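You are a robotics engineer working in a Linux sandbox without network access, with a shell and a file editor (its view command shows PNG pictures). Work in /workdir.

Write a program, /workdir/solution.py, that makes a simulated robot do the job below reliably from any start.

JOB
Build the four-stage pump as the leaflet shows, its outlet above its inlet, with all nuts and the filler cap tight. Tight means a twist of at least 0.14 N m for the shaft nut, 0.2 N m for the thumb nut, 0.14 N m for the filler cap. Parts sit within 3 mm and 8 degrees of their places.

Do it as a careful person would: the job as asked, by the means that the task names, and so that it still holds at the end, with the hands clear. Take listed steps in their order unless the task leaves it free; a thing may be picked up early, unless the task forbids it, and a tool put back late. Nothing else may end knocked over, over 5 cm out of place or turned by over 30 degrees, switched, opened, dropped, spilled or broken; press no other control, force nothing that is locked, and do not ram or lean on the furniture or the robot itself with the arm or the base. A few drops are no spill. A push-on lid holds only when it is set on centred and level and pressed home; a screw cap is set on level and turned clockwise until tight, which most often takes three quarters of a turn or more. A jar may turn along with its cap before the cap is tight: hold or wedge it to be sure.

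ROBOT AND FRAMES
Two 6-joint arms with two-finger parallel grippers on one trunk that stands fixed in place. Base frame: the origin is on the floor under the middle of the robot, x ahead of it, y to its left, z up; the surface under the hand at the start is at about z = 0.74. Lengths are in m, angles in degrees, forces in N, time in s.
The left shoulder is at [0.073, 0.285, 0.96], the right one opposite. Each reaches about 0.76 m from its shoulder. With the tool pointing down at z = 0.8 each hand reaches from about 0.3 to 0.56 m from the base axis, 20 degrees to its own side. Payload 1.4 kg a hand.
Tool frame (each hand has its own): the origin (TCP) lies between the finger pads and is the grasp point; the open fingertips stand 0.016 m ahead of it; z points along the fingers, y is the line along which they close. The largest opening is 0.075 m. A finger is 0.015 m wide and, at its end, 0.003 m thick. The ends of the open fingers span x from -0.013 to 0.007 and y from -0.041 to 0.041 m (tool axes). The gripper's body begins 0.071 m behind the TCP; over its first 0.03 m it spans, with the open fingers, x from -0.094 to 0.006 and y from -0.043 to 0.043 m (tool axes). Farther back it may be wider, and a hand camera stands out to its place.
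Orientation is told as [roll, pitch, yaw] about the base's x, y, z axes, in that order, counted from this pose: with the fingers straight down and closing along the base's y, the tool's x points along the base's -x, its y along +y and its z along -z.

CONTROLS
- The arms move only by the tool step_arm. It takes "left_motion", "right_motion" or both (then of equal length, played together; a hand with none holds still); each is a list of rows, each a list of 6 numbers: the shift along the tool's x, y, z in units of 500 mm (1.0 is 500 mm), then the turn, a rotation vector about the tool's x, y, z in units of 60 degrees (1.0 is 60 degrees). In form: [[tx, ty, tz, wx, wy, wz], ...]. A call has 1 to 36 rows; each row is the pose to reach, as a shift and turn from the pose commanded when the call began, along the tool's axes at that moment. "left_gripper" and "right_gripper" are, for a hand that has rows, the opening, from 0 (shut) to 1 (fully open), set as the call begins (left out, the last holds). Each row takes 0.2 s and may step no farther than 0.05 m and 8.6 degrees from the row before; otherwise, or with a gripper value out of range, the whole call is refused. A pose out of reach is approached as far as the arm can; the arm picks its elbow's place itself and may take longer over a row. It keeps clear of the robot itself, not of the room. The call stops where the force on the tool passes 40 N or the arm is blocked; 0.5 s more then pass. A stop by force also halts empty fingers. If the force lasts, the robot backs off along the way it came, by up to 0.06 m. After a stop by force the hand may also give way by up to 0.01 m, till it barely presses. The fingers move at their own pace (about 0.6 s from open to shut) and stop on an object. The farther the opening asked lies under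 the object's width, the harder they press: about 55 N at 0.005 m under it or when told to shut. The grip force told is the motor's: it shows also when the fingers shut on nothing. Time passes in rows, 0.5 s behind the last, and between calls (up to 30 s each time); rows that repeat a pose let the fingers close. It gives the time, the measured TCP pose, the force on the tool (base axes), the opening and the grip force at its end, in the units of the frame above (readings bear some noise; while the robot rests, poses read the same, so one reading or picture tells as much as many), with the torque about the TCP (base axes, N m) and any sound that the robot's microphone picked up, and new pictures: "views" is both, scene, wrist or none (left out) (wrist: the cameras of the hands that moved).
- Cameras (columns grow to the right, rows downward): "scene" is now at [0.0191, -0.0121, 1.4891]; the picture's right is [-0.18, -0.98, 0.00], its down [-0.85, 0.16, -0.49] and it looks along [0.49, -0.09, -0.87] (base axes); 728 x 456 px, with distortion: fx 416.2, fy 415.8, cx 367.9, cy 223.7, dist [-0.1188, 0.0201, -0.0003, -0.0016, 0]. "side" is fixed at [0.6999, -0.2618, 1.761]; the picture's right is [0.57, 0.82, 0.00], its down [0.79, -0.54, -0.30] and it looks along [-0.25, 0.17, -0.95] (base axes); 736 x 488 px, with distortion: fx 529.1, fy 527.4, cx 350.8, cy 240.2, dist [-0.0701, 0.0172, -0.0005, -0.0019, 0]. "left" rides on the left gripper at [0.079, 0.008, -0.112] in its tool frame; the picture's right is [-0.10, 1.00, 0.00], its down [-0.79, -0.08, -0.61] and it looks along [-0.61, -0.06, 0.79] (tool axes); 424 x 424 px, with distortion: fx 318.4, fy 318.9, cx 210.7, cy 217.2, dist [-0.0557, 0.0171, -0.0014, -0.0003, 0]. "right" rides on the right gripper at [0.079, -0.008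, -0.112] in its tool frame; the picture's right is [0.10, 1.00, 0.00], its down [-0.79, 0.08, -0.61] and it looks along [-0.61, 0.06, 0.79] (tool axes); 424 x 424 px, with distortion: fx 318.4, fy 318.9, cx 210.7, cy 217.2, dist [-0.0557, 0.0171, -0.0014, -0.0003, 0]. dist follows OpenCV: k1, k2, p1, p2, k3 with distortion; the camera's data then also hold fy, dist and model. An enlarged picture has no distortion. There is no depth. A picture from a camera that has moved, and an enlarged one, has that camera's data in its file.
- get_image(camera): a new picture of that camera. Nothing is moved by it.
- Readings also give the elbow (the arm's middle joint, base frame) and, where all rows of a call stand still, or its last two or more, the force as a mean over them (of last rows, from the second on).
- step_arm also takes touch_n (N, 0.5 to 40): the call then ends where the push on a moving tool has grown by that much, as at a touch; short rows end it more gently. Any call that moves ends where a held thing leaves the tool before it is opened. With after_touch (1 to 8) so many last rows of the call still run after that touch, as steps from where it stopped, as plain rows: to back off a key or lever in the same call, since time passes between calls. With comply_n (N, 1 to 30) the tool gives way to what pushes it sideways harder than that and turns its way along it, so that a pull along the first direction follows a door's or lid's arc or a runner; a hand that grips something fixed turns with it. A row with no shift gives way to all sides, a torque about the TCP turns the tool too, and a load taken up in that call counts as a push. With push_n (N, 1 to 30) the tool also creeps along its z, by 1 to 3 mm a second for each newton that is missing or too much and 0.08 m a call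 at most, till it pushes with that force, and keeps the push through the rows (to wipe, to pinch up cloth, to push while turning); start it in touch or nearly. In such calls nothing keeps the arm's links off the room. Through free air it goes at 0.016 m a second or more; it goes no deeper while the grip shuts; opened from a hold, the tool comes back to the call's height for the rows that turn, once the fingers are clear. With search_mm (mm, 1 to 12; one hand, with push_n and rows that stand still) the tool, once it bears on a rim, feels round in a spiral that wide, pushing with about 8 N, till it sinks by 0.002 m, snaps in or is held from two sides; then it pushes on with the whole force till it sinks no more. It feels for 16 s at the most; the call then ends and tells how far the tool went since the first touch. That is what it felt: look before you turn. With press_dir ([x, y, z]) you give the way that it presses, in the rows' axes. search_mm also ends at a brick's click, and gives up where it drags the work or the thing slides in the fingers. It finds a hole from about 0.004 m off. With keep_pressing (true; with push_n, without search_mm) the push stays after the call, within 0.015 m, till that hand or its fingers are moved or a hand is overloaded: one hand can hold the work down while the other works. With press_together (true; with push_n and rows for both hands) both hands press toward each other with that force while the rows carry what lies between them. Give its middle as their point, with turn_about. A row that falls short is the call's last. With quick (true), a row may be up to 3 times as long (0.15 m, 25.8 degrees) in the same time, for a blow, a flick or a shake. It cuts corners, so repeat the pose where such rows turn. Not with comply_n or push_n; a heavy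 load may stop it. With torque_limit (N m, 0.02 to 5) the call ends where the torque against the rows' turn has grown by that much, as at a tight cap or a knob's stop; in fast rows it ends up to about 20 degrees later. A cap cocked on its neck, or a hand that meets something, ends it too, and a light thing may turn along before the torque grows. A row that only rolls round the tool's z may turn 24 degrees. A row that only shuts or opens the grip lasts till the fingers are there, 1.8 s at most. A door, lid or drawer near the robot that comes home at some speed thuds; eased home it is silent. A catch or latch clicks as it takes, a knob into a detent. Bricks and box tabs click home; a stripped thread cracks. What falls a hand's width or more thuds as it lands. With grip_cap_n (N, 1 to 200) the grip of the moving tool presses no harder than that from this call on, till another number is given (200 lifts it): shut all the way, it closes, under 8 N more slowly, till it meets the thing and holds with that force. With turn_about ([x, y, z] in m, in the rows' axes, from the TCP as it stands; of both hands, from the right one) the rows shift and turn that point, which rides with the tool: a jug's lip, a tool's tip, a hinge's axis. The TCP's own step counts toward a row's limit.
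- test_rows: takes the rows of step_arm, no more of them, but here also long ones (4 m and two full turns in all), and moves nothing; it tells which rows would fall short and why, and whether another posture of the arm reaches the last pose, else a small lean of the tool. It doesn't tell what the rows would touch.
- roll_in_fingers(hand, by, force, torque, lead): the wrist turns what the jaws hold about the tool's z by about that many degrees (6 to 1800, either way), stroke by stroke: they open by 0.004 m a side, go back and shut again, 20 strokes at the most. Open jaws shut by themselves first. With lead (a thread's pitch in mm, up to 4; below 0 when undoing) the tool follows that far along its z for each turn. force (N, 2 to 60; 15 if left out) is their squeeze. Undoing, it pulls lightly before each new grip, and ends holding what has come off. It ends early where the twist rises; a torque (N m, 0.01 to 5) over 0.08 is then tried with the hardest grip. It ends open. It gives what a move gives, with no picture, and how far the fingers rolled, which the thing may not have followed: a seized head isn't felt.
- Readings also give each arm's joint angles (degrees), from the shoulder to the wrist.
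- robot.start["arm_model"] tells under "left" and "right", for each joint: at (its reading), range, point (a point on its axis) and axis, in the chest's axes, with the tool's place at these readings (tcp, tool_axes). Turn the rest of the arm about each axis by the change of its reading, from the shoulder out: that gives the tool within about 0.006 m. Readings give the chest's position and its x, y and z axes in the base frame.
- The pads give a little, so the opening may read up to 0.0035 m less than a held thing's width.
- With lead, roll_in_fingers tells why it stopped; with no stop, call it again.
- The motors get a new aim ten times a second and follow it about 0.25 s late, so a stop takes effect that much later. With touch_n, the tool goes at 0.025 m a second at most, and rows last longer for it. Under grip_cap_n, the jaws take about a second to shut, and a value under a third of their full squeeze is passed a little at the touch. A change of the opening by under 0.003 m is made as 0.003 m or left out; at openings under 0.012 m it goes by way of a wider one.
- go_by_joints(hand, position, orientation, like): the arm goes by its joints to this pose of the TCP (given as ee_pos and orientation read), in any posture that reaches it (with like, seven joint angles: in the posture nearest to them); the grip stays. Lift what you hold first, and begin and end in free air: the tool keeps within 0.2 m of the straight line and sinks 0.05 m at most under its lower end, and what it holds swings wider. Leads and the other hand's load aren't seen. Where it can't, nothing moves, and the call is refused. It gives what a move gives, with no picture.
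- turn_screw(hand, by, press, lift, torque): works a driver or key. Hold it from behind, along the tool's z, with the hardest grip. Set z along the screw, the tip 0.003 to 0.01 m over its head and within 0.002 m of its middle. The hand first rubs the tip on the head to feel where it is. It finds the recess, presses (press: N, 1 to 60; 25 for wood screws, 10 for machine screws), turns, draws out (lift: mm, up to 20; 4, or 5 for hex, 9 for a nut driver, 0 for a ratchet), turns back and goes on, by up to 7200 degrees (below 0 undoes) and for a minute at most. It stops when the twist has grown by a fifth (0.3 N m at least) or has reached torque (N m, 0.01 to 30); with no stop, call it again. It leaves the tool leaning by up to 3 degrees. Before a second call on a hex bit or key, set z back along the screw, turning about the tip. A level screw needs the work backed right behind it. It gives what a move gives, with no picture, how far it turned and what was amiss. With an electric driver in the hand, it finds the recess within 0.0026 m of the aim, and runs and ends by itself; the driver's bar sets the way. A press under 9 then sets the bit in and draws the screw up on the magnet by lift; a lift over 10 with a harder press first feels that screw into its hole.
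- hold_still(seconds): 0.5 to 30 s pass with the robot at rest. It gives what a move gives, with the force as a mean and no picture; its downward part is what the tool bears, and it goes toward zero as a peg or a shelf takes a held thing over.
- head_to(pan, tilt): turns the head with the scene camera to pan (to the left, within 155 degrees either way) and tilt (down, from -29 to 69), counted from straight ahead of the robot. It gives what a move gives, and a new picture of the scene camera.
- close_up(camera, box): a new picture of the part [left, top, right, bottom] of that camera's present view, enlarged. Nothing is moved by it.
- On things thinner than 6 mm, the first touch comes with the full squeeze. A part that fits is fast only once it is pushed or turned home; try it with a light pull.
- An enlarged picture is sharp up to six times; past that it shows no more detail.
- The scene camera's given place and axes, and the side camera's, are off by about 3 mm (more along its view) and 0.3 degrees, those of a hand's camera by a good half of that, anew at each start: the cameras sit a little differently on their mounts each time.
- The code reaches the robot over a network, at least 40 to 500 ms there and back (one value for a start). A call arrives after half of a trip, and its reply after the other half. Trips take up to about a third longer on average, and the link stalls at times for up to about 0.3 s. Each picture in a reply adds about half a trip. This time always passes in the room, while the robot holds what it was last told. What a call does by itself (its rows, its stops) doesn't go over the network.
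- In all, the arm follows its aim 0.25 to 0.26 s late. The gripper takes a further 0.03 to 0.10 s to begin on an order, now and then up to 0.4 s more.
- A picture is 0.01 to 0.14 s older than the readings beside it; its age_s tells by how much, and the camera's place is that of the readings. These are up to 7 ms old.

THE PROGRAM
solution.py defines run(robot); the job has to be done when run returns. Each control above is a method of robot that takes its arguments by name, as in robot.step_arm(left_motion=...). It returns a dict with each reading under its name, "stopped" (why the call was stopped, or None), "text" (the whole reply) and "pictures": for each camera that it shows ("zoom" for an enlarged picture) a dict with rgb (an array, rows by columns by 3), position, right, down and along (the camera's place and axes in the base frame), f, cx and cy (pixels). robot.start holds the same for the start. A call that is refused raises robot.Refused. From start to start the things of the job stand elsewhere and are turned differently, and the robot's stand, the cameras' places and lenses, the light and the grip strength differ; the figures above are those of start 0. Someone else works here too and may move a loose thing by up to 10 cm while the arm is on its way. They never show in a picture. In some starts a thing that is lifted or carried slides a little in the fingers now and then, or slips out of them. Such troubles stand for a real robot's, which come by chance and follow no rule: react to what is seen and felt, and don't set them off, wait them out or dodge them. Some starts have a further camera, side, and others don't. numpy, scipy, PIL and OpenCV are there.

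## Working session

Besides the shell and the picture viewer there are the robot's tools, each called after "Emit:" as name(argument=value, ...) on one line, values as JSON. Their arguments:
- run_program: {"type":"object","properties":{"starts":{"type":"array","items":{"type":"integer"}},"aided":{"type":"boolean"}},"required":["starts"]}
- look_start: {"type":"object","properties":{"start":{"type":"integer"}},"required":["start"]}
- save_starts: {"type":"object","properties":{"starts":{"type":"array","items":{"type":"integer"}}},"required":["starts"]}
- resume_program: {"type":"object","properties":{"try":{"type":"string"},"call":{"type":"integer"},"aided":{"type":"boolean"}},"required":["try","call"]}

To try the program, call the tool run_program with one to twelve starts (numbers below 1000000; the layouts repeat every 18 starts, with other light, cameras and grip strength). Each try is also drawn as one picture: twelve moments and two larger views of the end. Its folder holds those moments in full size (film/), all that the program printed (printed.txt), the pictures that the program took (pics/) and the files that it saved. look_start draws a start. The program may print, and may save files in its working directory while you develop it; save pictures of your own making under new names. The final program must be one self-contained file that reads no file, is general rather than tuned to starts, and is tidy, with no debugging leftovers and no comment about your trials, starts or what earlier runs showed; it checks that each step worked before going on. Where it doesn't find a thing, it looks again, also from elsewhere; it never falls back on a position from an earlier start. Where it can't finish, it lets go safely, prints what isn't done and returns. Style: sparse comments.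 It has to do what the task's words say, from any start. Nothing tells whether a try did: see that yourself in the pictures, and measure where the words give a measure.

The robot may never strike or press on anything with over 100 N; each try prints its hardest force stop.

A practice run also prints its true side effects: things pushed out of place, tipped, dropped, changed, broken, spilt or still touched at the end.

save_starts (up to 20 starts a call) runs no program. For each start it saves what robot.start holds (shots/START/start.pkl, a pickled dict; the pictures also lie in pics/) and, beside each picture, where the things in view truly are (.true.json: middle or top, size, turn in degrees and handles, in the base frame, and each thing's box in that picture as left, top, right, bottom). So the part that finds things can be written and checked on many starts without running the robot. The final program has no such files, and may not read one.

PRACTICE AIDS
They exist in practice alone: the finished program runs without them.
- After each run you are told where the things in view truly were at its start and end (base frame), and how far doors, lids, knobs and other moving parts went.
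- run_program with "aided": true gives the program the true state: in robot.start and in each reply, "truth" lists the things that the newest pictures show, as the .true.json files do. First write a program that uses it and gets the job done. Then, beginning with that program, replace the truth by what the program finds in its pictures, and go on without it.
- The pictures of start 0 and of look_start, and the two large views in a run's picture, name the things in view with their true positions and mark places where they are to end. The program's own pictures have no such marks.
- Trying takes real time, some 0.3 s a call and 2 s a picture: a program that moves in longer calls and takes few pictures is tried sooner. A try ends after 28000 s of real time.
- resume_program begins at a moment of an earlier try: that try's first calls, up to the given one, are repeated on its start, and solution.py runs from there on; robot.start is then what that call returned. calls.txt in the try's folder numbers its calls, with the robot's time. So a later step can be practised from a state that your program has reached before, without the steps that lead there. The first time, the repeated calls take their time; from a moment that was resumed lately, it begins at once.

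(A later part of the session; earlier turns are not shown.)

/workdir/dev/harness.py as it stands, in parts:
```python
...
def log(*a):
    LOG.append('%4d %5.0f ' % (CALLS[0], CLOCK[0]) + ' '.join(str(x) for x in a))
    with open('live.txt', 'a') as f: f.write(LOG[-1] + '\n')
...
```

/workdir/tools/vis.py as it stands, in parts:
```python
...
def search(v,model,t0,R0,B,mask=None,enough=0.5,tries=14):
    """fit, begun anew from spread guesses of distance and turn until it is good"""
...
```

```bash
cd /workdir; cat src/f_plan.py
```

```text
# ---------------------------------------------------------------- the steps and how to reach them

def step(name, seat, post=PUMP.shaft_top, y=0.0, yaw=None, thread=0.0, torque=None):
    """A part's place: its foot's height when seated, when it meets its post, and when it meets the thread."""
    return SimpleNamespace(name=name, seat=seat * MM, entry=post * MM, rest=(seat + thread) * MM, y=y * MM, yaw=yaw,
                           torque=torque)


def leaflet_steps():
    steps = [step("seal", 47.3)]
    for rise in (0, 24, 48):
        steps += [step("impeller", 58 + rise, yaw=30), step("sleeve", 70 + rise), step("diffuser", 53 + rise)]
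    steps += [step("impeller", 130, yaw=30), step("shaft nut", 142, thread=8, torque=0.25), step("diffuser", 125, 157),
              step("head", 149, PUMP.rod_top - HEAD.ear_low, yaw=0)]
    steps += [step("collar", 173, PUMP.rod_top, s * PUMP.rod_y) for s in (1, -1)]
    steps += [step("thumb nut", 181, PUMP.rod_top, s * PUMP.rod_y, thread=7.7, torque=0.35) for s in (1, -1)]
    return steps + [step("cap", 181.3, 189, thread=4, torque=0.25)]


STEPS = leaflet_steps()
THUMB_NUTS = [place for place in STEPS if place.name == "thumb nut"]
LEANS = np.r_[0:20:5, 20:58:2.5][:, None]
HEADINGS = np.arange(-130, 131, 5.0)
HOVER = 0.01


def longest_run(flags):
    """First and last index of the longest run of true flags."""
    edges = np.flatnonzero(np.diff(np.r_[0, flags, 0])).reshape(-1, 2)
    first, end = edges[np.argmax(edges[:, 1] - edges[:, 0])] if len(edges) else (0, 1)
    return first, end - 1


class Planner:
    """Weighs arms, leans and headings; costs are tables of lean by heading."""

    def __init__(self, bench, arms):
        self.bench, self.arms = bench, arms
        self.headings = bench.yaw + HEADINGS
        self.start_afresh()

    def start_afresh(self):
        self.last, self.failed, self.setbacks = None, [], 0

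    def shun_last(self):
        """Makes grips like the last one dearer and strokes shorter, so that the next try differs."""
        self.failed, self.last = self.failed + [self.last] * bool(self.last), None
        self.setbacks += 1

    def grip_costs(self, arm, part, spot=None):
        """Cost of having the fingers round a part where it stands, or at another spot."""
        t = part.t if spot is None else spot
        askew = self.headings - bearing(t - arm.link.base)
        near = np.abs(askew) < (80 if part.name == "head" else 65)
        p, R = grasp_pose(part.name, t, self.headings[near], LEANS)
        cost = np.full((len(LEANS), len(askew)), np.inf)
        cost[:, near] = self.bench.strain(arm, p, R, part.size.opening, part)
        cost[:, near] += 4 * (arm.margin(p + (part.size.height + 0.005) * UP, R) < 0.5)
        return cost + (askew / 50) ** 2

    def place_costs(self, arm, place):
        """Cost of bringing a part onto its post, and the height down to which the hand can take it."""
        size, bench = KINDS[place.name], self.bench
        lowest = np.full((len(LEANS), len(HEADINGS)), np.inf)
        going = np.ones(lowest.shape, bool) & (np.abs(self.headings - bearing(bench.t - arm.link.base)) < 70)
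        strains = []
        for z in np.linspace(place.entry + HOVER, place.rest, 3 + int((place.entry - place.rest) / 0.012)):
            strain = np.full(lowest.shape, np.inf)
            p, R = grasp_pose(place.name, bench.at(place.y, z), self.headings, LEANS)
            strain[going] = bench.strain(arm, p[going], R[going], size.release, least=0.001)
            needed = z > place.entry - 0.035
            going &= strain < (np.inf if needed else 3.2)
            lowest[going] = z
            if needed:
                strains.append(strain)
        fall = (lowest - place.rest) * (250 if place.name == "diffuser" else 50)
        return 2 * np.mean(strains, axis=0) + fall + (HEADINGS / 45) ** 2, lowest

    def pairing(self, arm, part, first, second, turn):
        """The best lean, and headings at both ends that turn the part by as much as asked."""
        cost = first[:, :, None] + second[:, None, :] + np.maximum(LEANS - 20, 3 * (20 - LEANS))[..., None] / 40
        for plan in self.failed:
            if plan.arm is arm:
                cost = cost + 2 * np.exp(-((LEANS[..., None] - plan.lean) / 10) ** 2 - ((self.headings[:, None] - plan.pick) / 20) ** 2)
        excess = np.zeros(cost.shape[1:]) if turn is None else wrap(HEADINGS - HEADINGS[:, None] - turn, part.size.period)
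        cost[:, np.abs(excess) > 2.501] = np.inf
        i, j, k = np.unravel_index(cost.argmin(), cost.shape)
        return SimpleNamespace(cost=cost[i, j, k], arm=arm, part=part, lean=LEANS[i, 0], turn=turn, cell=(i, k),
                               pick=self.headings[j] + excess[j, k], place=self.headings[k], spot=None)

    def turn_for(self, part, place):
        return None if place.yaw is None else self.bench.yaw + place.yaw - part.yaw

    def direct(self, place, parts, arms):
        """The best way of one of these parts straight to its place."""
        plans = []
        for arm in arms:
            costs, lowest = self.place_costs(arm, place)
            for part in parts:
                plans.append(self.pairing(arm, part, self.grip_costs(arm, part), costs, self.turn_for(part, place)))
                plans[-1].lowest = lowest[plans[-1].cell]
        return min(plans, key=lambda plan: plan.cost)

    def free_spots(self, part):
        """Roomy places on the table near the robot."""
        bench = self.bench
        x, y = np.meshgrid(np.arange(0.36, 0.58, 0.03), np.arange(-0.33, 0.34, 0.03))
        spots = np.c_[x.ravel(), y.ravel(), np.full(x.size, bench.level)]
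        room = gaps(spots, np.ptp(part.outline(), axis=0)[:2].max() / 2, bench.blocks(part) + bench.tray + bench.walls)
        chosen = []
        for k in np.argsort(-room.clip(max=0.06) + 0.05 * np.linalg.norm(spots - bench.t + [0.05, 0, 0], axis=1)):
            if room[k] > 0.02 and all(np.linalg.norm(spots[k] - other) > 0.055 for other in chosen):
                chosen.append(spots[k])
        return chosen[:14]

    def staged(self, place, part):
        """The best first leg of a way that sets the part down and takes it anew."""
        picks = {arm: self.grip_costs(arm, part) for arm in self.arms}
        places = {arm: self.place_costs(arm, place)[0] for arm in self.arms}
        whole = self.turn_for(part, place) if part.name == "head" else None
        best, least = None, np.inf
        for spot in self.free_spots(part):
            there = {arm: self.grip_costs(arm, part, spot) for arm in self.arms}
            for turn in [None] if whole is None else np.arange(-120, 121, 30.0):
                first = min((self.pairing(arm, part, picks[arm], there[arm], turn) for arm in self.arms), key=lambda plan: plan.cost)
                rest = None if whole is None else whole - turn
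                total = first.cost + min(self.pairing(arm, part, there[arm], places[arm], rest).cost for arm in self.arms)
                if total < least:
                    best, least, first.spot = first, total, spot
        return best, least

    def best(self, place, parts):
        plan = self.direct(place, parts, self.arms)
        least = plan.cost - 1.5
        for part in parts if plan.cost > 7 else []:
            leg, total = self.staged(place, part)
            if total < least:
                plan, least = leg, total
        return plan

    def refined(self, plan, place):
        """The plan made anew for the part as the hand's camera has found it."""
        arm, part = plan.arm, plan.part
        if plan.spot is None:
            return self.direct(place, [part], [arm])
        leg = self.pairing(arm, part, self.grip_costs(arm, part), self.grip_costs(arm, part, plan.spot), plan.turn)
        leg.spot = plan.spot
        return leg

    def turning_room(self, arm, place, leans):
        """Which headings leave room for the hand all the way down a thread."""
        free = True
        for z, margin in ((place.rest + 0.02, 0.5), (place.rest + 0.003, 3), (place.seat, 3)):
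            p, R = grasp_pose(place.name, self.bench.at(place.y, z), self.headings, leans)
            gap = self.bench.clearance(arm, p + 0.003 * UP, R, KINDS[place.name].opening)
            free = free & (arm.margin(p, R) > margin) & (gap > 0.005)
        return free

    def strokes(self, place, at_hand):
        """The arm, lean and headings with the longest stroke for turning a nut."""
        options = []
        for arm in self.arms:
            for lean, free in zip(LEANS[:, 0], self.turning_room(arm, place, LEANS)):
                first, last = self.headings[list(longest_run(free))]
                middle = np.clip(self.bench.yaw, first + 75, last - 75) if last - first > 150 else (first + last) / 2
                half = min(last - first, 150) / 2 * max(0.85 ** self.setbacks, 0.6)
                options.append((2 * half * (1 if arm is at_hand else 0.75) - abs(lean - 20), arm, lean, middle + half, middle - half))
        return max(options, key=lambda option: option[0])[1:]
```

Emit:
resume_program(try="030_start118", call=1210, aided=true)

```text
start 118: the program ran to its end; ended at 2362 s after 304 calls; force stops 0; side effects: none; picture: runs/032_start118/film.png
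truly, at the start (base frame, m): shaft seal middle [0.388, -0.035, 0.749], turned -91.0 degrees; impeller middle [0.326, 0.212, 0.746], turned 96.0 degrees; shaft sleeve middle [0.386, -0.088, 0.75], turned -91.0 degrees; diffuser middle [0.645, 0.094, 0.754], turned 165.0 degrees; impeller middle [0.502, -0.211, 0.746], turned 143.0 degrees; shaft sleeve middle [0.385, -0.141, 0.75], turned -91.0 degrees; diffuser middle [0.542, 0.234, 0.754], turned -14.0 degrees; impeller middle [0.599, -0.077, 0.746], turned -5.0 degrees; shaft sleeve middle [0.384, -0.194, 0.75], turned -91.0 degrees; diffuser middle [0.651, 0.445, 0.754], turned -73.0 degrees; impeller middle [0.622, -0.226, 0.746], turned -65.0 degrees; diffuser middle [0.535, 0.411, 0.754], turned 122.0 degrees; outlet head middle [0.355, 0.324, 0.76], turned -67.0 degrees; rod collar middle [0.333, -0.034, 0.748], turned -91.0 degrees; rod collar middle [0.331, -0.087, 0.748], turned -91.0 degrees; shaft nut middle [0.382, -0.247, 0.751], turned -91.0 degrees
truly, at the end (base frame, m): diffuser middle [0.49, 0.1, 0.878], turned 134.0 degrees; impeller middle [0.49, 0.1, 0.875], turned 86.0 degrees; diffuser middle [0.49, 0.1, 0.83], turned -15.0 degrees; diffuser middle [0.49, 0.1, 0.854], turned -88.0 degrees; diffuser middle [0.49, 0.1, 0.806], turned 111.0 degrees; outlet head middle [0.482, 0.101, 0.908], turned -92.0 degrees; rod collar middle [0.492, 0.15, 0.916], turned -46.0 degrees; rod collar middle [0.489, 0.05, 0.916], turned -45.0 degrees; shaft nut middle [0.49, 0.1, 0.888], turned -75.0 degrees; thumb nut middle [0.491, 0.15, 0.927], turned -40.0 degrees; thumb nut middle [0.489, 0.05, 0.927], turned -108.0 degrees; filler cap middle [0.328, -0.246, 0.751], turned -91.0 degrees; blue kitting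 tray middle [0.358, -0.14, 0.746], turned -91.0 degrees

calls 1514 clock 2362 real 803 cpu 7
```

```bash
cd /workdir; grep " T " runs/032_start118/log.txt; grep "stroke\b" runs/032_start118/log.txt | cut -c1-150
```

```text
1217  2034 T yaw0 -109.0 
1253  2070 T thumb nut z 0.927 -0:0:14 -1:0:50 -3:-1:58 -6:-1:49 -9:-1:45 -12:-1:33 -16:-1:36 -19:-1:30 -22:-1:27 -25:-1:28 -28:-1:36 -30:-2:51 -33:-2:49 -36:-3:60 -39:-3:48 -42:-4:50 -46:-4:38
1296  2115 T thumb nut z 0.927 -0:-4:5 4:-4:-5 8:-3:-28 12:-3:-44 17:-1:-43 22:0:-37 28:0:-27 34:0:-20 39:1:-18 43:1:-33 47:1:-46 52:2:-42 58:3:-34 63:3:-23 69:3:-16 73:3:-24 77:4:-37 82:4:-46 87:5:-39
1343  2166 T thumb nut z 0.927 -0:5:-1 -4:5:29 -9:5:12 -13:5:29 -17:4:46 -22:3:46 -27:3:44 -33:3:36 -38:3:19 -43:3:25 -47:3:43 -52:1:55 -57:1:49 -63:1:38 -69:1:30 -74:1:25 -78:1:41 -82:1:49 -87:0:48
1360  2188 T after tighten 0.0
1369  2204 T yaw0 -29.0 
1405  2240 T thumb nut z 0.927 -0:0:4 -1:-1:27 -4:-2:18 -7:-3:29 -10:-3:25 -14:-3:26 -17:-3:17 -19:-4:34 -22:-5:36 -25:-6:33 -28:-9:46 -31:-12:39 -33:-13:56 -36:-13:64 -39:-13:54 -42:-13:55 -46:-13:40
1452  2290 T thumb nut z 0.927 -0:-13:4 4:-13:-18 8:-12:-20 13:-9:-27 18:-4:-26 23:1:-25 29:6:-22 33:11:-22 39:16:-18 44:21:-20 49:26:-20 54:31:-17 59:36:-18 64:41:-22 69:45:-16 74:50:-14 79:56:-13 84:61:-18 89:66:-18
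1495  2334 T thumb nut z 0.927 -0:66:0 -4:62:14 -9:58:11 -14:54:19 -19:49:22 -23:44:22 -28:40:19 -33:35:24 -38:30:26 -43:25:25 -48:21:27 -53:16:30 -58:11:28 -63:7:28 -68:2:30 -73:-2:33 -78:-7:35 -83:-11:41 -87:-13:49
1512  2357 T after tighten -11.0
1354  2181 stroke z 180.3 to 25 False [-0.2  0.3 -2.7] [-1.3  1.9  0.7] [ 0.1   0.02 -0.07] 0.0243
1358  2186 stroke z 181.0 to 25 False [3.68 1.58 1.1 ] [-3.7  3.8 -2.5] [ 0.15  0.   -0.11] 0.024
1506  2351 stroke z 180.9 to 31 False [ 2.11  0.6  -1.79] [-4.4  1.8  0.8] [ 0.15 -0.02 -0.05] 0.0242
1510  2356 stroke z 181.0 to 47 False [ 1.77  0.73 -0.37] [-2.8  1.3 -1. ] [ 0.1   0.04 -0.14] 0.0248
```

```bash
cd /workdir; awk '/CHECKPOINT 3 /,/CHECKPOINT 4 /' runs/030_start125/log.txt | cut -c1-170 | grep -v " go " | head -90
```

```text
 215   293 CHECKPOINT 3 215
 218   297 identify [ 0.37 -0.23] 9 None 0.42
 219   297 identify [ 0.37 -0.26] 8 None 0.42
 220   297 identify [0.88 0.41] 8 None 0.42
 222   303 sight diffuser 0.75 [-0.65  1.67  0.23] [0.11 0.46 0.01]
 222   303 plan diffuser left {'cost': 4.751, 'lean': 57.5, 'pick': 10.216, 'place': 0.216, 'lowest': 0.053}
 224   306 sight diffuser 0.69 [-0.95  1.62 -0.83] [ 0.17  0.66 -0.01]
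 227   311 gripped diffuser miss 1.0 width 55.9 [ 0.78 -0.26 -0.79] [-1.2 -1.1  1.6]
 230   317 held diffuser 0.62 [-1.89 -0.01 -0.6 ] [-0.01 -2.43  0.01]
 231   317 pump 0.71 [0.95 2.44 1.47] [-0.07  0.01  0.12]
 233   320 lined up 0.3
 234   320 held diffuser 0.63 [-0.05  0.01  0.03] [-0.08 -0.01  0.11]
 235   320 pump 0.75 [0.88 2.26 0.86] [-0.06  0.04  0.1 ]
 236   323 lower 151.4 [-0.49 -0.22  0.28] [-1.4  0.5  1.1]
 237   324 lower 144.4 [-0.22  0.78  1.22] [ 1.  -0.8  0.6]
 238   326 lower 136.5 [0.03 0.25 1.05] [0.2 0.2 1. ]
 239   327 lower 128.5 [-0.78 -0.13 -0.6 ] [-0.6 -0.5  0.2]
 240   329 lower 109.5 [0.14 0.81 0.62] [-0.9 -0.9  1.5]
 241   332 lower 73.0 [1.18 0.17 8.39] [-2.5  0.4  3.8]
 242   333 pushed [1.96 0.6  8.35] [-5.6  2.3  1.8]
 244   341 wiggled [-0.35  0.8   2.06] [-11.    3.9   4.5]
 245   343 lower 63.0 [ 2.5   0.4  12.05] [-5.4  1.5  3.8]
 246   344 pushed [ 2.77 -0.11 11.45] [-13.7   7.5   4.8]
 248   352 wiggled [0.24 0.68 8.83] [-3.9 -0.1  3.7]
 250   362 wiggled [-0.03  0.65  8.12] [-3.9  0.6  3.1]
 253   367 held diffuser 0.63 [-0.02 -0.01  0.04] [ 0.01 -0.04 -0.02]
 254   367 pump 0.74 [ 0.54 -0.58  1.34] [-0.08 -0.08  0.03]
 258   375 lined up 0.6
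 259   375 held diffuser 0.63 [-0.01  0.01 -0.01] [-0.02  0.    0.02]
 260   375 pump 0.75 [ 0.58 -0.55  0.94] [-0.11 -0.05  0.03]
 261   377 lower 151.4 [0.1  0.67 0.41] [ 0.7 -1.4 -0.9]
 262   379 lower 144.4 [-0.69 -0.06  0.55] [-0.3 -0.4  0.3]
 263   380 lower 136.5 [-0.46 -0.    1.38] [-0.8 -0.2 -0.1]
 264   382 lower 128.5 [-0.31 -0.46  0.32] [-0.1  0.4  0.9]
 265   384 lower 109.5 [-1.03 -0.41  0.09] [-5.6  4.   1.3]
 266   386 lower 73.0 [2.3  0.1  9.35] [-1.7  0.8  2.8]
 267   388 pushed [ 1.91 -1.38  9.31] [-3.9  1.2  3.5]
 269   396 wiggled [0.02 0.51 2.82] [-2.6 -0.6  1.2]
 271   405 wiggled [-2.22  1.3  -2.18] [-7.8  2.3  1.8]
 272   407 lower 63.0 [-0.04  0.98  7.88] [-5.2  0.4  3.6]
 273   408 pushed [-0.3  -0.04  7.74] [-13.2   6.6   4.1]
 275   417 wiggled [0.94 0.4  8.22] [-5.2  1.7  3.5]
 277   426 wiggled [-0.23  0.37  8.24] [-1.7  0.2  2.9]
 280   431 held diffuser 0.63 [ 0.01 -0.   -0.02] [ 0.01  0.   -0.01]
 281   431 pump 0.70 [0.75 0.76 1.49] [-0.09 -0.03  0.06]
 284   437 lined up 0.5
 285   437 held diffuser 0.62 [ 0.01  0.   -0.  ] [ 0.01 -0.02 -0.02]
 286   437 pump 0.76 [1.4  1.75 1.23] [-0.1   0.01  0.1 ]
 292   448 lined up 1.5
 293   448 held diffuser 0.61 [ 0.01 -0.01 -0.02] [-0.01  0.    0.01]
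 294   448 pump 0.76 [ 0.64 -0.12  1.17] [-0.07 -0.05  0.04]
 295   450 lined up 0.3
 296   452 lower 151.4 [-0.75  0.09  0.09] [-0.6 -0.5  0.9]
 297   454 lower 144.4 [-0.16  0.96  0.01] [ 0.6 -0.6  2.1]
 298   456 lower 136.5 [-0.18  0.6   1.34] [0.4 0.4 0.6]
 299   457 lower 128.5 [-0.78  0.37 -0.42] [-0.9  1.   0.4]
 300   459 lower 109.5 [0.45 1.04 1.04] [ 0.1 -0.1  0.4]
 301   462 lower 73.0 [ 2.16 -0.87 10.08] [-3.8  2.   3.8]
 302   463 pushed [ 3.    0.28 10.04] [-2.7 -0.2  4.1]
 304   471 wiggled [-1.08  0.88  3.28] [-4.   1.1  3.5]
 306   481 wiggled [-1.23  1.89  0.37] [-5.4  2.4  1.5]
 307   482 lower 63.0 [ 0.37  1.01 10.18] [-2.4  0.6  3.8]
 308   484 pushed [ 1.25  1.09 10.2 ] [-9.6  3.7  4.2]
 310   492 wiggled [0.42 0.18 9.49] [-6.8  1.7  4.6]
 312   502 wiggled [-0.96  1.67  6.84] [-6.4  1.8  4.7]
 313   506 CHECKPOINT t3.0 313
 315   509 held diffuser 0.61 [ 0.02 -0.   -0.04] [ 0.    0.01 -0.  ]
 317   513 set down diffuser [3.76 0.42 3.19]
 324   521 identify [ 0.37 -0.23] 9 None 0.42
 325   521 identify [ 0.37 -0.26] 8 None 0.42
 326   521 identify [0.88 0.41] 8 None 0.42
 327   521 identify [0.78 0.3 ] 7 None 0.42
 329   521 identify [ 0.37 -0.23] 9 None 0.42
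 330   521 identify [0.78 0.3 ] 7 None 0.42
 331   521 identify [0.88 0.41] 7 None 0.42
 333   530 sight diffuser 0.76 [ 0.82 -3.54 -2.88] [ 0.18  0.44 19.82]
 333   530 plan diffuser left {'cost': 4.907, 'lean': 57.5, 'pick': -24.784, 'place': 0.216, 'lowest': 0.053}
 335   533 sight diffuser 0.71 [-1.22  0.05 -1.13] [ 0.23  0.72 19.75]
 341   544 gripped diffuser miss 0.4 width 56.8 [ 0.34  0.26 -0.07] [-0.4  0.6  0.5]
 344   549 held diffuser 0.63 [-2.25 -0.26 -0.51] [ 0.13 -2.17 -0.19]
 345   549 pump 0.73 [1.28 1.91 1.29] [-0.06  0.01  0.11]
 347   553 lined up 0.7
 348   553 held diffuser 0.64 [-0.04 -0.01  0.01] [-0.01 -0.06  0.01]
 349   553 pump 0.76 [1.32 1.59 1.31] [-0.06  0.02  0.09]
 350   556 lower 151.4 [ 0.4  -0.08  0.56] [0.7 0.  1.3]
 351   557 lower 144.4 [-1.   -0.18  0.3 ] [ 0.4 -0.3  0.9]
 352   559 lower 136.5 [-0.5   1.67  0.73] [ 3.7 -1.2  1.5]
 353   560 lower 128.5 [-0.48 -0.62 -0.35] [-0.1  0.4 -0.1]
 354   562 lower 109.5 [0.31 1.53 0.65] [ 2.5 -1.5  1.4]
 355   565 lower 73.0 [ 0.75 -1.85  5.74] [-8.5  4.2  3.2]
```

```bash
cd /workdir; cat src/c_models.py | head -120; cat dev/sum.py; cat dev/lib.py
```

```text
# ---------------------------------------------------------------- shapes, in mm

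MM = 0.001
NEAR, FAR, ROUND = 0, 180, None

# A finger along its length (tool z): its thickness and its far edge (tool x); the near edge is straight.
FINGER = np.array([[15.2, 2.63, -6], [10, 3.64, -10], [0, 5.42, -18], [-10, 7.11, -25], [-20, 10.96, -32],
                   [-35, 17.36, -50], [-55, 23, -85]])
FINGER_NEAR = 6.0
FINGER_INNER = np.array([[14, -6.2], [10, -9.75], [3, -16.2], [-6, -22.3], [-16, -28.6]])

# Pump frame: origin on the table under the shaft, x away from the robot.
PUMP = SimpleNamespace(
    fixture_x=66.1, fixture_y=78.1, fixture_low=8.6, fixture_top=8.0, screw_x=58.0, screw_y=70.0, screw_r=4.25,
    screw_top=9.8, plate_x=49.05, plate_y=61.4, plate_low=11.4, plate_top=17.9, body_r=32.8, body_top=53.0,
    ring_outer=24.4, ring_low=54.15, ring_inner=20.7, ring_top=57.55, inlet_x=49.4, inlet_z=34.15, inlet_r=10.8,
    rod_y=50.0, rod_r=3.75, rod_thread=178.7, rod_top=197.2, thread_r=3.72, tip_r=2.6, hex_r=5.72, hex_top=136.0,
    shaft_thread=143.05, shaft_top=154.45)

IMPELLER = SimpleNamespace(
    disc_r=23.5, disc_top=2.25, hub_r=9.1, hub_top=12.0, hex_r=6.1, vane_at=29.4, vane_sweep=4.16, vane_curl=-0.017,
    vane_top=9.1, vane_half=0.9, vane_end=22.3)

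HEAD = SimpleNamespace(
    body_r=28.7, shoulder=21.0, top_r=25.95, top=23.65, ear_y=50.0, ear_r=11.8, ear_low=14.15, hole_r=4.4,
    arm_half=9.9, boss_r=12.3, boss_top=32.3, neck_r=8.95, neck_tip=7.9, neck_top=40.0, port_x=46.0, port_z=13.2,
    port_r=10.35)

# Turned parts: rims as (radius, height, the half that shows), walls as (radius, low, high), knurl as (lobes, depth).
TURNED = {
    "seal": ([[11.72, 11, ROUND], [6.3, 11, ROUND], [12.04, 8.27, NEAR], [11.96, 0.1, NEAR]],
             [[12, 8.5, 10.7], [12, 0.3, 2.5]], None),
    "sleeve": ([[9.06, 11.8, FAR], [9.61, 11.39, NEAR], [7.02, 12.04, NEAR], [6.1, 10.91, FAR], [9.58, 0.42, NEAR]],
               [[9.5, 1, 11]], None),
    "collar": ([[8.88, 7.8, FAR], [9.08, 7.79, NEAR], [5.28, 8.08, NEAR], [4.46, 7.1, FAR], [9.01, 0.22, NEAR]],
               [[9, 0.6, 7.4]], None),
    "diffuser": ([[29.02, 0.23, NEAR], [29.07, 23.62, NEAR], [23.46, 28, ROUND], [21.73, 28.3, FAR],
                  [10.4, 28.05, ROUND], [12.09, 28.03, NEAR]], [[29, 1, 23]], None),
    "shaft nut": ([[8.88, 14, ROUND], [9.74, 13.21, NEAR], [4.54, 14, ROUND], [9.74, 0.3, NEAR]],
                  [[9.6, 1, 13]], [14, 0.029]),
    "thumb nut": ([[12.85, 14, FAR], [13.1, 13.7, NEAR], [4.6, 14.07, ROUND], [13.1, 4.25, NEAR]],
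                  [[12.98, 5, 13.5]], [16, 0.031]),
    "cap": ([[13.31, 14, ROUND], [14.59, 12.85, NEAR], [14.6, 0.3, NEAR]], [[14.47, 1, 12.5]], [18, 0.034]),
}


def in_metres(edges):
    return np.vstack(edges) * ([MM] * 3 + [1] * 8)


def polyline(points, channel=ANY, sign=0, n=1):
    """Edges along a chain of points that has its outside on the right, seen from above."""
    a, b = np.repeat(points[:-1], n, axis=0), np.repeat(points[1:], n, axis=0)
    share = np.tile((np.arange(n) + 0.5) / n, len(points) - 1)[:, None]
    return edge_points(a + share * (b - a), unit(b - a), unit(np.cross(b - a, UP)), channel, sign)


def turned_edges(kind, eye):
    rims, walls, knurl = TURNED[kind]
    eye = eye / MM
    edges = [flanks([0, 0], r, low, high, eye, n=int(high - low) // 2 + 2) for r, low, high in walls]
    for r, z, half in rims:
        if knurl:
            k = np.arange(2 * knurl[0] + 1)
            rim = polyline(r * (1 - knurl[1] * (k % 2))[:, None] * toward(k * 180 / knurl[0]) + z * UP)
        else:
            rim = ring(z * UP, r, n=40)
        shown = half is ROUND or np.abs(wrap(bearing(rim) - bearing(eye) - half)) < 80
        edges.append(rim[shown].reshape(-1, rim.shape[1]))
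    return in_metres(edges)


def impeller_edges(eye):
    d, eye = IMPELLER, eye / MM
    front = bearing(eye)
    edges = [ring([0, 0, 0], d.disc_r, n=24, middle=front, half=85), ring(d.disc_top * UP, d.disc_r, n=16, middle=front, half=70),
             ring(d.hub_top * UP, d.hub_r, LIGHT, -1, 30),
             polyline(d.hex_r * toward(np.arange(7) * 60) + d.hub_top * UP, LIGHT, 1, 4)]
    r = np.linspace(10.5, d.vane_end, 7)[:, None]
    for k in range(6):
        spine = r * toward(60 * k + d.vane_at + (r[:, 0] - 16) * (d.vane_sweep + d.vane_curl * (r[:, 0] - 16)))
        side = unit(np.cross(np.gradient(spine, axis=0), UP)) * d.vane_half
        spine = spine + d.vane_top * UP
        edges += [polyline(spine + side, LIGHT, -1), polyline((spine - side)[::-1], LIGHT, -1)]
    return unhidden(in_metres(edges), eye * MM, [np.array([0, 0, d.hub_r, 0, d.hub_top]) * MM])


def head_solids():
    d = HEAD
    cylinders = [[0, 0, d.body_r, 0, d.shoulder], [0, 0, d.top_r, 0, d.top], [0, 0, d.boss_r, 0, d.boss_top],
                 [0, 0, d.neck_r, 0, d.neck_top - 1], [0, d.ear_y, d.ear_r, d.ear_low, d.top],
                 [0, -d.ear_y, d.ear_r, d.ear_low, d.top]]
    boxes = [[[-d.arm_half, -d.ear_y, d.ear_low], [d.arm_half, d.ear_y, d.top]],
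             [[1 - d.port_x, -8, d.port_z - 8], [0, 8, d.port_z + 8]]]
    return np.array(cylinders) * MM, np.array(boxes) * MM


def head_edges(eye):
    d, eye = HEAD, eye / MM
    front = bearing(eye)
    edges = [ring([0, 0, 0], d.body_r, GREEN, -1, 20, front, 80), flanks([0, 0], d.body_r, 1, d.shoulder - 1, eye, GREEN, -1, 6),
             ring(d.top * UP, d.top_r, ANY, 0, 16, 180, 60), ring(d.top * UP, d.top_r, ANY, 0, 16, 0, 60),
             ring(d.neck_top * UP, d.neck_tip, ANY, 0, 14, front + 180, 70), ring(d.boss_top * UP, d.neck_r, GREEN, 1, 10, front, 70),
             flanks([0, 0], d.neck_r, d.boss_top + 1, d.neck_top - 1, eye, ANY, 0, 3),
             ring(d.boss_top * UP, d.boss_r, ANY, 0, 12, front, 70)]
    for s in (-1, 1):
        ear = np.array([0, s * d.ear_y, 0])
        edges += [ring(ear + d.top * UP, d.ear_r, ANY, 0, 22, 90 * s, 115), ring(ear + d.top * UP, d.hole_r, ANY, 0, 14),
                  ring(ear + d.ear_low * UP, d.ear_r, ANY, 0, 12, bearing(eye - ear), 80),
                  flanks(ear, d.ear_r, d.ear_low + 1, d.top - 1, eye, GREEN, -1, 3)]
        edges += [line([x, s * 29, d.top], [x, s * 42, d.top], [x, 0, 0], n=5) for x in (-d.arm_half, d.arm_half)]
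        across = s * unit(np.cross(eye - d.port_z * UP, EYE[0]))
        rim = d.port_z * UP + d.port_r * across
        edges.append(line(rim - [31, 0, 0], rim - [d.port_x - 2, 0, 0], across, GREEN, -1, 6))
    edges.append(ring([-d.port_x, 0, d.port_z], d.port_r - 0.5, ANY, 0, 20, axes=EYE[1:]))
    return unhidden(in_metres(edges), eye * MM, *head_solids())


import re,sys,glob,numpy as np
def vecs(l): return [np.array(v.split(),float) for v in re.findall(r'\[([-\d. e+]+)\]',l)]
for f in sorted(glob.glob(f'/workdir/runs/{sys.argv[1]}/log.txt')):
    out=[]; step=None; L=open(f).read().split('\n'); last=None; wig=0; lows={}
    for l in L:
        w=l.split()
        if len(w)<3: continue
        if w[2]=='CHECKPOINT' and w[3].isdigit(): step=w[3]
        say=lambda s: out.append(f'{step}@{w[0]}:{s}')
        if w[2]=='gripped':
            m=float(w[w.index('miss')+1])
            if m>2.5: say(f'miss{m}')
        elif w[2]=='held':
            v=vecs(l); sc=float([x for x in w if re.match(r'-?\d\.\d\d$',x)][0])
            if np.linalg.norm(v[0])>2.2 or np.linalg.norm(v[1])>4 or sc<.5: say('held %.2f %.1fmm %.0fdeg'%(sc,np.linalg.norm(v[0]),np.linalg.norm(v[1])))
        elif w[2]=='lined': last=float(w[4])
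        elif w[2]=='lower' and last is not None:
            if last>1.5: say(f'lined{last}')
            last=None
        elif w[2]=='wiggled':
            if out and out[-1].startswith(f'{step}@') and 'wig' in out[-1]: out[-1]+='+'
            else: say('wig')
        elif w[2]=='go' and float(w[5])<-1: say('spare'+w[5])
        elif w[2]=='TROUBLE': say('TROUBLE '+' '.join(w[3:])[:40])
        elif w[2] in('set','hooked','pulled','press'): say(w[2])
        elif w[2]=='>>' and 'torque' not in l and 'twist' not in l and w[3]!='go_by_joints':
            t=' '.join(w[4:]); t='body' if "robot's body" in t else t[:70]
            if not(out and out[-1].endswith(t)): say(t)
        elif w[2]=='sight':
            sc=float([x for x in w if re.match(r'-?\d\.\d\d$',x)][0])
            if sc<.55: say('sight %.2f'%sc)
        elif w[2]=='pump' and re.match(r'-?\d\.\d\d$',w[3]) and float(w[3])<.4: say('pump'+w[3])
    print(f.split('/')[-2],'; '.join(out)[:int(sys.argv[2]) if len(sys.argv)>2 else 1500])
import glob, pickle, sys, time
for f in sorted(glob.glob('/workdir/src/*.py')): exec(compile(open(f).read(), f, 'exec'))
np.set_printoptions(precision=4, suppress=True, linewidth=200)
def as_view(d):
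    v = View(dict(position=d['p'], right=d['R'][:, 0], down=d['R'][:, 1], along=d['R'][:, 2], f=d['f'][0], fy=d['f'][1], cx=d['c'][0], cy=d['c'][1], rgb=cv2.imdecode(d['png'], 1)))
    v.mask = cv2.imdecode(d['mask'], 0); v.d = d
    return v
def kept(pattern, tag=None):
    out = []
    for f in sorted(glob.glob(f'/workdir/runs/{pattern}/kept.pkl')):
        for d in pickle.load(open(f, 'rb')):
            d['run'] = f.split('/')[-2]
            if tag is None or d['tag'] == tag or (isinstance(tag, tuple) and d['tag'] in tag): out.append(d)
    return out
def drawn(v, *models, scale=1, gamma=1, label=None):
    im = cv2.resize((255 * (v.rgb / 255.) ** gamma).astype(np.uint8), None, fx=scale, fy=scale, interpolation=cv2.INTER_CUBIC if scale >= 1 else cv2.INTER_AREA)
    for k, (model, t, R) in enumerate(models):
        cam = v.seen_from(t, R); E = model(cam[0]); E = E[v.shows(E[:, :3], cam)]
        for q in v.pixel(E[:, :3], cam): cv2.circle(im, tuple(np.round(((q + .5) * scale - .5) * 16).astype(int)), 16, [(255, 255, 0), (255, 0, 255), (0, 255, 255)][k % 3], -1, cv2.LINE_AA, 4)
    if label: cv2.putText(im, label, (3, 13), 0, .45, (0, 0, 0), 3); cv2.putText(im, label, (3, 13), 0, .45, (255, 255, 255), 1)
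    return im
def show(ims, cols, out='/tmp/m.png'):
    h = max(i.shape[0] for i in ims); w = max(i.shape[1] for i in ims); rows = -(-len(ims) // cols)
    W = np.zeros((rows * h, cols * w, 3), np.uint8)
    for k, i in enumerate(ims): W[k // cols * h:k // cols * h + i.shape[0], k % cols * w:k % cols * w + i.shape[1]] = i
    cv2.imwrite(out, W[:, :, ::-1])

# ---- bundle fit of dimensions
_unhidden = unhidden
class Replay:
    mode = None; keep = None
def unhidden(E, eye, *a, **k):
    if Replay.mode == 'play': return E[Replay.keep]
    tagged = _unhidden(np.c_[E, np.arange(len(E))], eye, *a, **k)
    Replay.keep = tagged[:, -1].astype(int)
    return tagged[:, :-1]
def bundle(items, get, put, sigma, spans=(6, 5, 4, 3, 3, 3), shared=True):
    """items: dicts v, model, t, R, B (twist prior about t0,R0), group"""
    x0 = get().copy(); x = x0.copy(); n = len(x)
    for it in items: it.setdefault('t0', it['t']); it.setdefault('R0', it['R'])
    for span in spans:
        H = np.diag(1 / sigma ** 2); g = (x0 - x) / sigma ** 2; back = []; allr = []
        for it in items:
            v = it['v']; cam = v.seen_from(it['t'], it['R']); Replay.mode = None; put(x)
            E = it['model'](cam[0]); ok = v.shows(E[:, :3], cam); E = E[ok]
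            u, nr, tg = edge_pixels(v, E, cam); off, st = find_steps(v, E, u, nr, tg, span + 1)
            j = np.argmax(st / (st.max(1, keepdims=True) + 1e-6) / (1 + (off / span * 2) ** 2), 1); i = np.arange(len(j)); r = off[i, j]
            w = st[i, j] / (st[i, j] + .02) / (1 + (r / (span / 3)) ** 2) ** 2 / 1.0
            Replay.mode = 'play'; J = np.zeros((len(E), n))
            for k in range(n):
                y = x.copy(); y[k] += sigma[k] * 1e-3; put(y); E2 = it['model'](cam[0])
                if len(E2) == len(ok): J[:, k] = ((v.pixel(E2[ok, :3], cam) - u) * nr).sum(1) / (sigma[k] * 1e-3)
            Replay.mode = None
            A = np.einsum('ni,nij->nj', nr, pixel_motion(v, E[:, :3], it['t'], it['R']))
            P = np.linalg.inv(it['B'] @ it['B'].T); e = np.r_[it['t0'] - it['t'], rotvec(it['R0'] @ it['R'].T)]
            Haa = np.linalg.inv((A * w[:, None]).T @ A + P); Hax = (A * w[:, None]).T @ J; ga = A.T @ (w * r) + P @ e
            H += (J * w[:, None]).T @ J - Hax.T @ Haa @ Hax; g += J.T @ (w * r) - Hax.T @ Haa @ ga; back.append((Haa, Hax, ga)); allr.append(r); it['r'] = r
        dx = np.linalg.solve(H, g); x = x + dx
        for it, (Haa, Hax, ga) in zip(items, back): it['t'], it['R'] = twisted(it['t'], it['R'], Haa @ (ga - Hax @ dx))
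        r = np.abs(np.concatenate(allr)); print('  span', span, 'median %.2f' % np.median(r), 'within 1px %.2f' % (r < 1).mean())
    put(x); return x, np.sqrt(np.diag(np.linalg.inv(H)))
def ns_access(ns, fixed=(), sig={}, default=1.5):
    keys = list(vars(ns))
    def put(x):
        for k, v in zip(keys, x): setattr(ns, k, float(v))
    return (lambda: np.array([getattr(ns, k) for k in keys], float)), put, np.array([1e-3 if k in fixed else sig.get(k, default) for k in keys]), keys
def turned_access(kind):
    rims, walls, knurl = TURNED[kind]; slots = [(r, k) for r in rims for k in (0, 1)] + [(w, 0) for w in walls] + ([(knurl, 1)] if knurl else [])
    def put(x):
        for (o, k), v in zip(slots, x): o[k] = round(float(v), 6)
    sig = np.full(len(slots), .4)
    if knurl: sig[-1] = .01
    return (lambda: np.array([o[k] for o, k in slots], float)), put, sig
KIND = {'shaft seal': 'seal', 'shaft sleeve': 'sleeve', 'rod collar': 'collar', 'outlet head': 'head'}
def multi_yaw(v, model, t, B, yaws):
    return max((fit_model(v, model, t, about(2, y * DEG), B, count=2) for y in yaws), key=lambda f: f.score)
import json
PUMPS={0:(0.495,-0.05),1:(.495,0),11:(.495,0),6:(.495,.05),15:(.495,.05),2:(.495,.05),13:(.495,.05),4:(.495,.1),10:(.495,.1),12:(.495,.1),3:(.495,.1),5:(.495,.15),16:(.495,.15),7:(.395,.15),14:(.545,0),9:(.545,.05),8:(.595,.05),17:(.595,.1)}
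def layout(i):
    s=pickle.load(open(f'/workdir/shots/{i}/start.pkl','rb')); th=json.load(open(f'/workdir/shots/{i}/pics/000_scene.true.json'))['things']
    b=Bench(np.r_[PUMPS[i],.74]-[.005,0,0],EYE)
    for x in th: b.loose.append(Part(KIND.get(x['name'],x['name']),x['centre'][:2]+[x['foot_top_z'][0]],about(2,(x['yaw']+90*(x['name']=='outlet head'))*DEG)))
    g=lambda n:[p.t for p in b.loose if p.name==n]; d=(g('shaft nut')[0]-g('seal')[0])/4; c=g('collar')[0]
    b.loose+=[Part('thumb nut',c+2*d),Part('thumb nut',c+3*d),Part('cap',c+4*d)]
    m=(c+g('shaft nut')[0])/2; b.tray=[[m[0],m[1],.14,.06,bearing(d),0,.752]]
    return s,b
def log(*a): pass
def keep(*a, **k): pass
class Fake:
    def __init__(s, start): s.start = start
def offline(i):
    s, b = layout(i); job = Job(Fake(s)); job.bench = b
    return job
import io
def load(run, tag):
    n, b = pickle.load(open(f'/workdir/runs/{run}/ckpt.pkl', 'rb'))[tag]
    class U(pickle.Unpickler):
        def persistent_load(s, k): return None if k == 'robot' else globals()[k]
        def find_class(s, m, n): return Trouble if n == 'Refused' else super().find_class(m, n)
    return U(io.BytesIO(b)).load()
```

```bash
cd /workdir; cat > /tmp/dl.py <<'E'
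import re,glob,numpy as np,sys
for f in sorted(glob.glob('/workdir/runs/%s/log.txt'%sys.argv[1])):
    step=None; out=[]; lean=None
    for l in open(f):
        w=l.split()
        if len(w)<3: continue
        if w[2]=='CHECKPOINT' and w[3].isdigit(): step=int(w[3])
        if step in (3,6,9,12):
            seat={3:53,6:77,9:101,12:125}[step]
            if w[2]=='plan':
                out.append('\n   s%d %s L%s h%s low%d:'%(step,w[4][0],re.search(r"'lean': ([\d.]+)",l).group(1),re.search(r"'place': ([-\d.]+)",l).group(1)[:4],float(re.search(r"'lowest': ([\d.]+)",l).group(1))*1e3-seat))
            if w[2]=='lower':
                z=float(w[3]); v=np.array(re.findall(r'\[([-\d. e+]+)\]',l)[0].split(),float)
                if v[2]>2.5: out.append('C%.0f'%(z+v[2]-seat))
            if w[2]=='wiggled':
                v=np.array(re.findall(r'\[([-\d. e+]+)\]',l)[0].split(),float); out.append('w%.0f'%(z+v[2]-seat))
    print(f.split('/')[-2],' '.join(out))
E
python3 /tmp/dl.py '030*'; python3 /tmp/dl.py '028*'
```

```text
030_start113 
   s3 l L57.5 h-0.1 low0: C19 w15 w14 C16 w14 w12 C12 w12 w11 C17 w14 w13 
   s3 l L57.5 h-0.1 low0: C14 w13 w10 C10 w9 w5 
   s6 l L57.5 h-0.1 low0: C1 
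   s9 l L55.0 h-0.1 low0: 
   s12 l L55.0 h-0.1 low0:
030_start114 
   s3 l L57.5 h-0.1 low0: C17 w12 C12 w9 w8 C14 w13 w10 C9 w9 w7 
   s6 l L57.5 h-0.1 low0: C1 
   s9 l L22.5 h-60. low0: 
   s12 l L27.5 h-55. low0:
030_start115 
   s3 l L57.5 h0.35 low0: C13 w8 C7 w3 w-0 
   s6 l L57.5 h0.35 low0: 
   s9 l L22.5 h-59. low0: 
   s12 l L22.5 h-49. low0:
030_start118 
   s3 l L57.5 h-1.1 low0: C15 w11 C10 w9 w4 
   s6 l L57.5 h-1.1 low0: C1 
   s9 l L55.0 h-1.1 low0: 
   s12 l L37.5 h-66. low0:
030_start120 
   s3 l L57.5 h0.13 low0: C18 w17 w15 C22 w17 w14 C23 w18 C17 w17 w15 
   s3 l L57.5 h0.13 low0: C28 w21 C21 w19 w17 C29 w21 C21 w20 w16 C26 w19 C18 w17 w15 
   s3 r L57.5 h0.13 low0: C17 w13 w9 C8 w6 w2 
   s6 l L57.5 h0.13 low0: C3 w3 w3 
   s9 l L22.5 h-59. low0: C1 
   s12 l L35.0 h-64. low0: C10 w10 w2 C1
028_start110 
   s3 l L57.5 h0.06 low0: C13 C12 w8 w4 
   s6 l L57.5 h0.06 low0: C1 
   s9 l L55.0 h0.06 low0: 
   s12 l L57.5 h0.06 low0: C9 w3 C1
028_start112 
   s3 l L57.5 h0.09 low0: C8 w6 w3 
   s6 l L57.5 h0.09 low0: C1 
   s9 l L22.5 h-59. low0: 
   s12 l L55.0 h0.09 low0:
028_start113 
   s3 l L57.5 h-0.1 low0: C16 w14 w11 C10 w9 w7 
   s6 l L57.5 h-0.1 low0: C2 
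   s9 l L55.0 h-0.1 low0: 
   s12 l L55.0 h-0.1 low0:
028_start114 
   s3 l L57.5 h-0.1 low0: C14 w10 C9 w8 w3 
   s6 l L57.5 h-0.1 low0: C7 w7 w4 
   s9 l L22.5 h-60. low0:
028_start115 
   s3 l L57.5 h0.33 low0: C8 w2 
   s6 l L57.5 h0.33 low0: C1 
   s9 l L22.5 h-59. low0: 
   s12 l L22.5 h-49. low0:
028_start116 
   s3 l L57.5 h-0.0 low0: C9 w3 w0 
   s6 l L57.5 h-0.0 low0: C1 
   s9 l L55.0 h-0.0 low0: 
   s12 l L55.0 h-0.0 low0: C7 w6 w-2
028_start117 
   s3 l L57.5 h0.27 low0: C31 w24 w18 C18 w18 w17 
   s6 l L57.5 h0.27 low0: C9 w9 w3 
   s9 l L55.0 h0.27 low0: C1 
   s12 l L57.5 h0.27 low0: 
   s12 l L57.5 h0.27 low0: C10 w10 w4 C2
028_start118 
   s3 l L57.5 h-1.2 low0: C19 w14 w10 C9 w9 w9 
   s6 l L57.5 h-1.2 low0: C1 
   s9 l L55.0 h-1.2 low0: 
   s12 l L37.5 h-66. low0:
028_start120 
   s3 l L57.5 h0.14 low0: C24 w19 C19 w18 w16 
   s6 l L57.5 h0.14 low0: C5 w3 w2 
   s9 l L22.5 h-59. low0: C1 
   s12 l L37.5 h-64. low0: C14 w14 w14
028_start122 
   s3 l L57.5 h-0.0 low0: C24 w18 C18 w14 w12 C11 w10 w5 
   s6 l L57.5 h-0.0 low0: C3 w2 
   s9 l L55.0 h-0.0 low0: C13 C1 
   s12 l L55.0 h-0.0 low0:
028_start124 
   s3 l L57.5 h-0.1 low0: C30 w28 w21 C21 w20 w19 
   s6 l L57.5 h-0.1 low0: C6 w3 w3 
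   s9 l L22.5 h-60. low0: C1 
   s12 l L32.5 h-60. low0: C9 w2Traceback (most recent call last):
  File "/tmp/dl.py", line 11, in <module>
    out.append('\n   s%d %s L%s h%s low%d:'%(step,w[4][0],re.search(r"'lean': ([\d.]+)",l).group(1),re.search(r"'place': ([-\d.]+)",l).group(1)[:4],float(re.search(r"'lowest': ([\d.]+)",l).group(1))*1e3-seat))
                                                                                                                                                          ^^^^^^^^^^^^^^^^^^^^^^^^^^^^^^^^^^^^^^^^
AttributeError: 'NoneType' object has no attribute 'group'
Traceback (most recent call last):
  File "/tmp/dl.py", line 11, in <module>
    out.append('\n   s%d %s L%s h%s low%d:'%(step,w[4][0],re.search(r"'lean': ([\d.]+)",l).group(1),re.search(r"'place': ([-\d.]+)",l).group(1)[:4],float(re.search(r"'lowest': ([\d.]+)",l).group(1))*1e3-seat))
                                                                                                                                                          ^^^^^^^^^^^^^^^^^^^^^^^^^^^^^^^^^^^^^^^^
AttributeError: 'NoneType' object has no attribute 'group'
```

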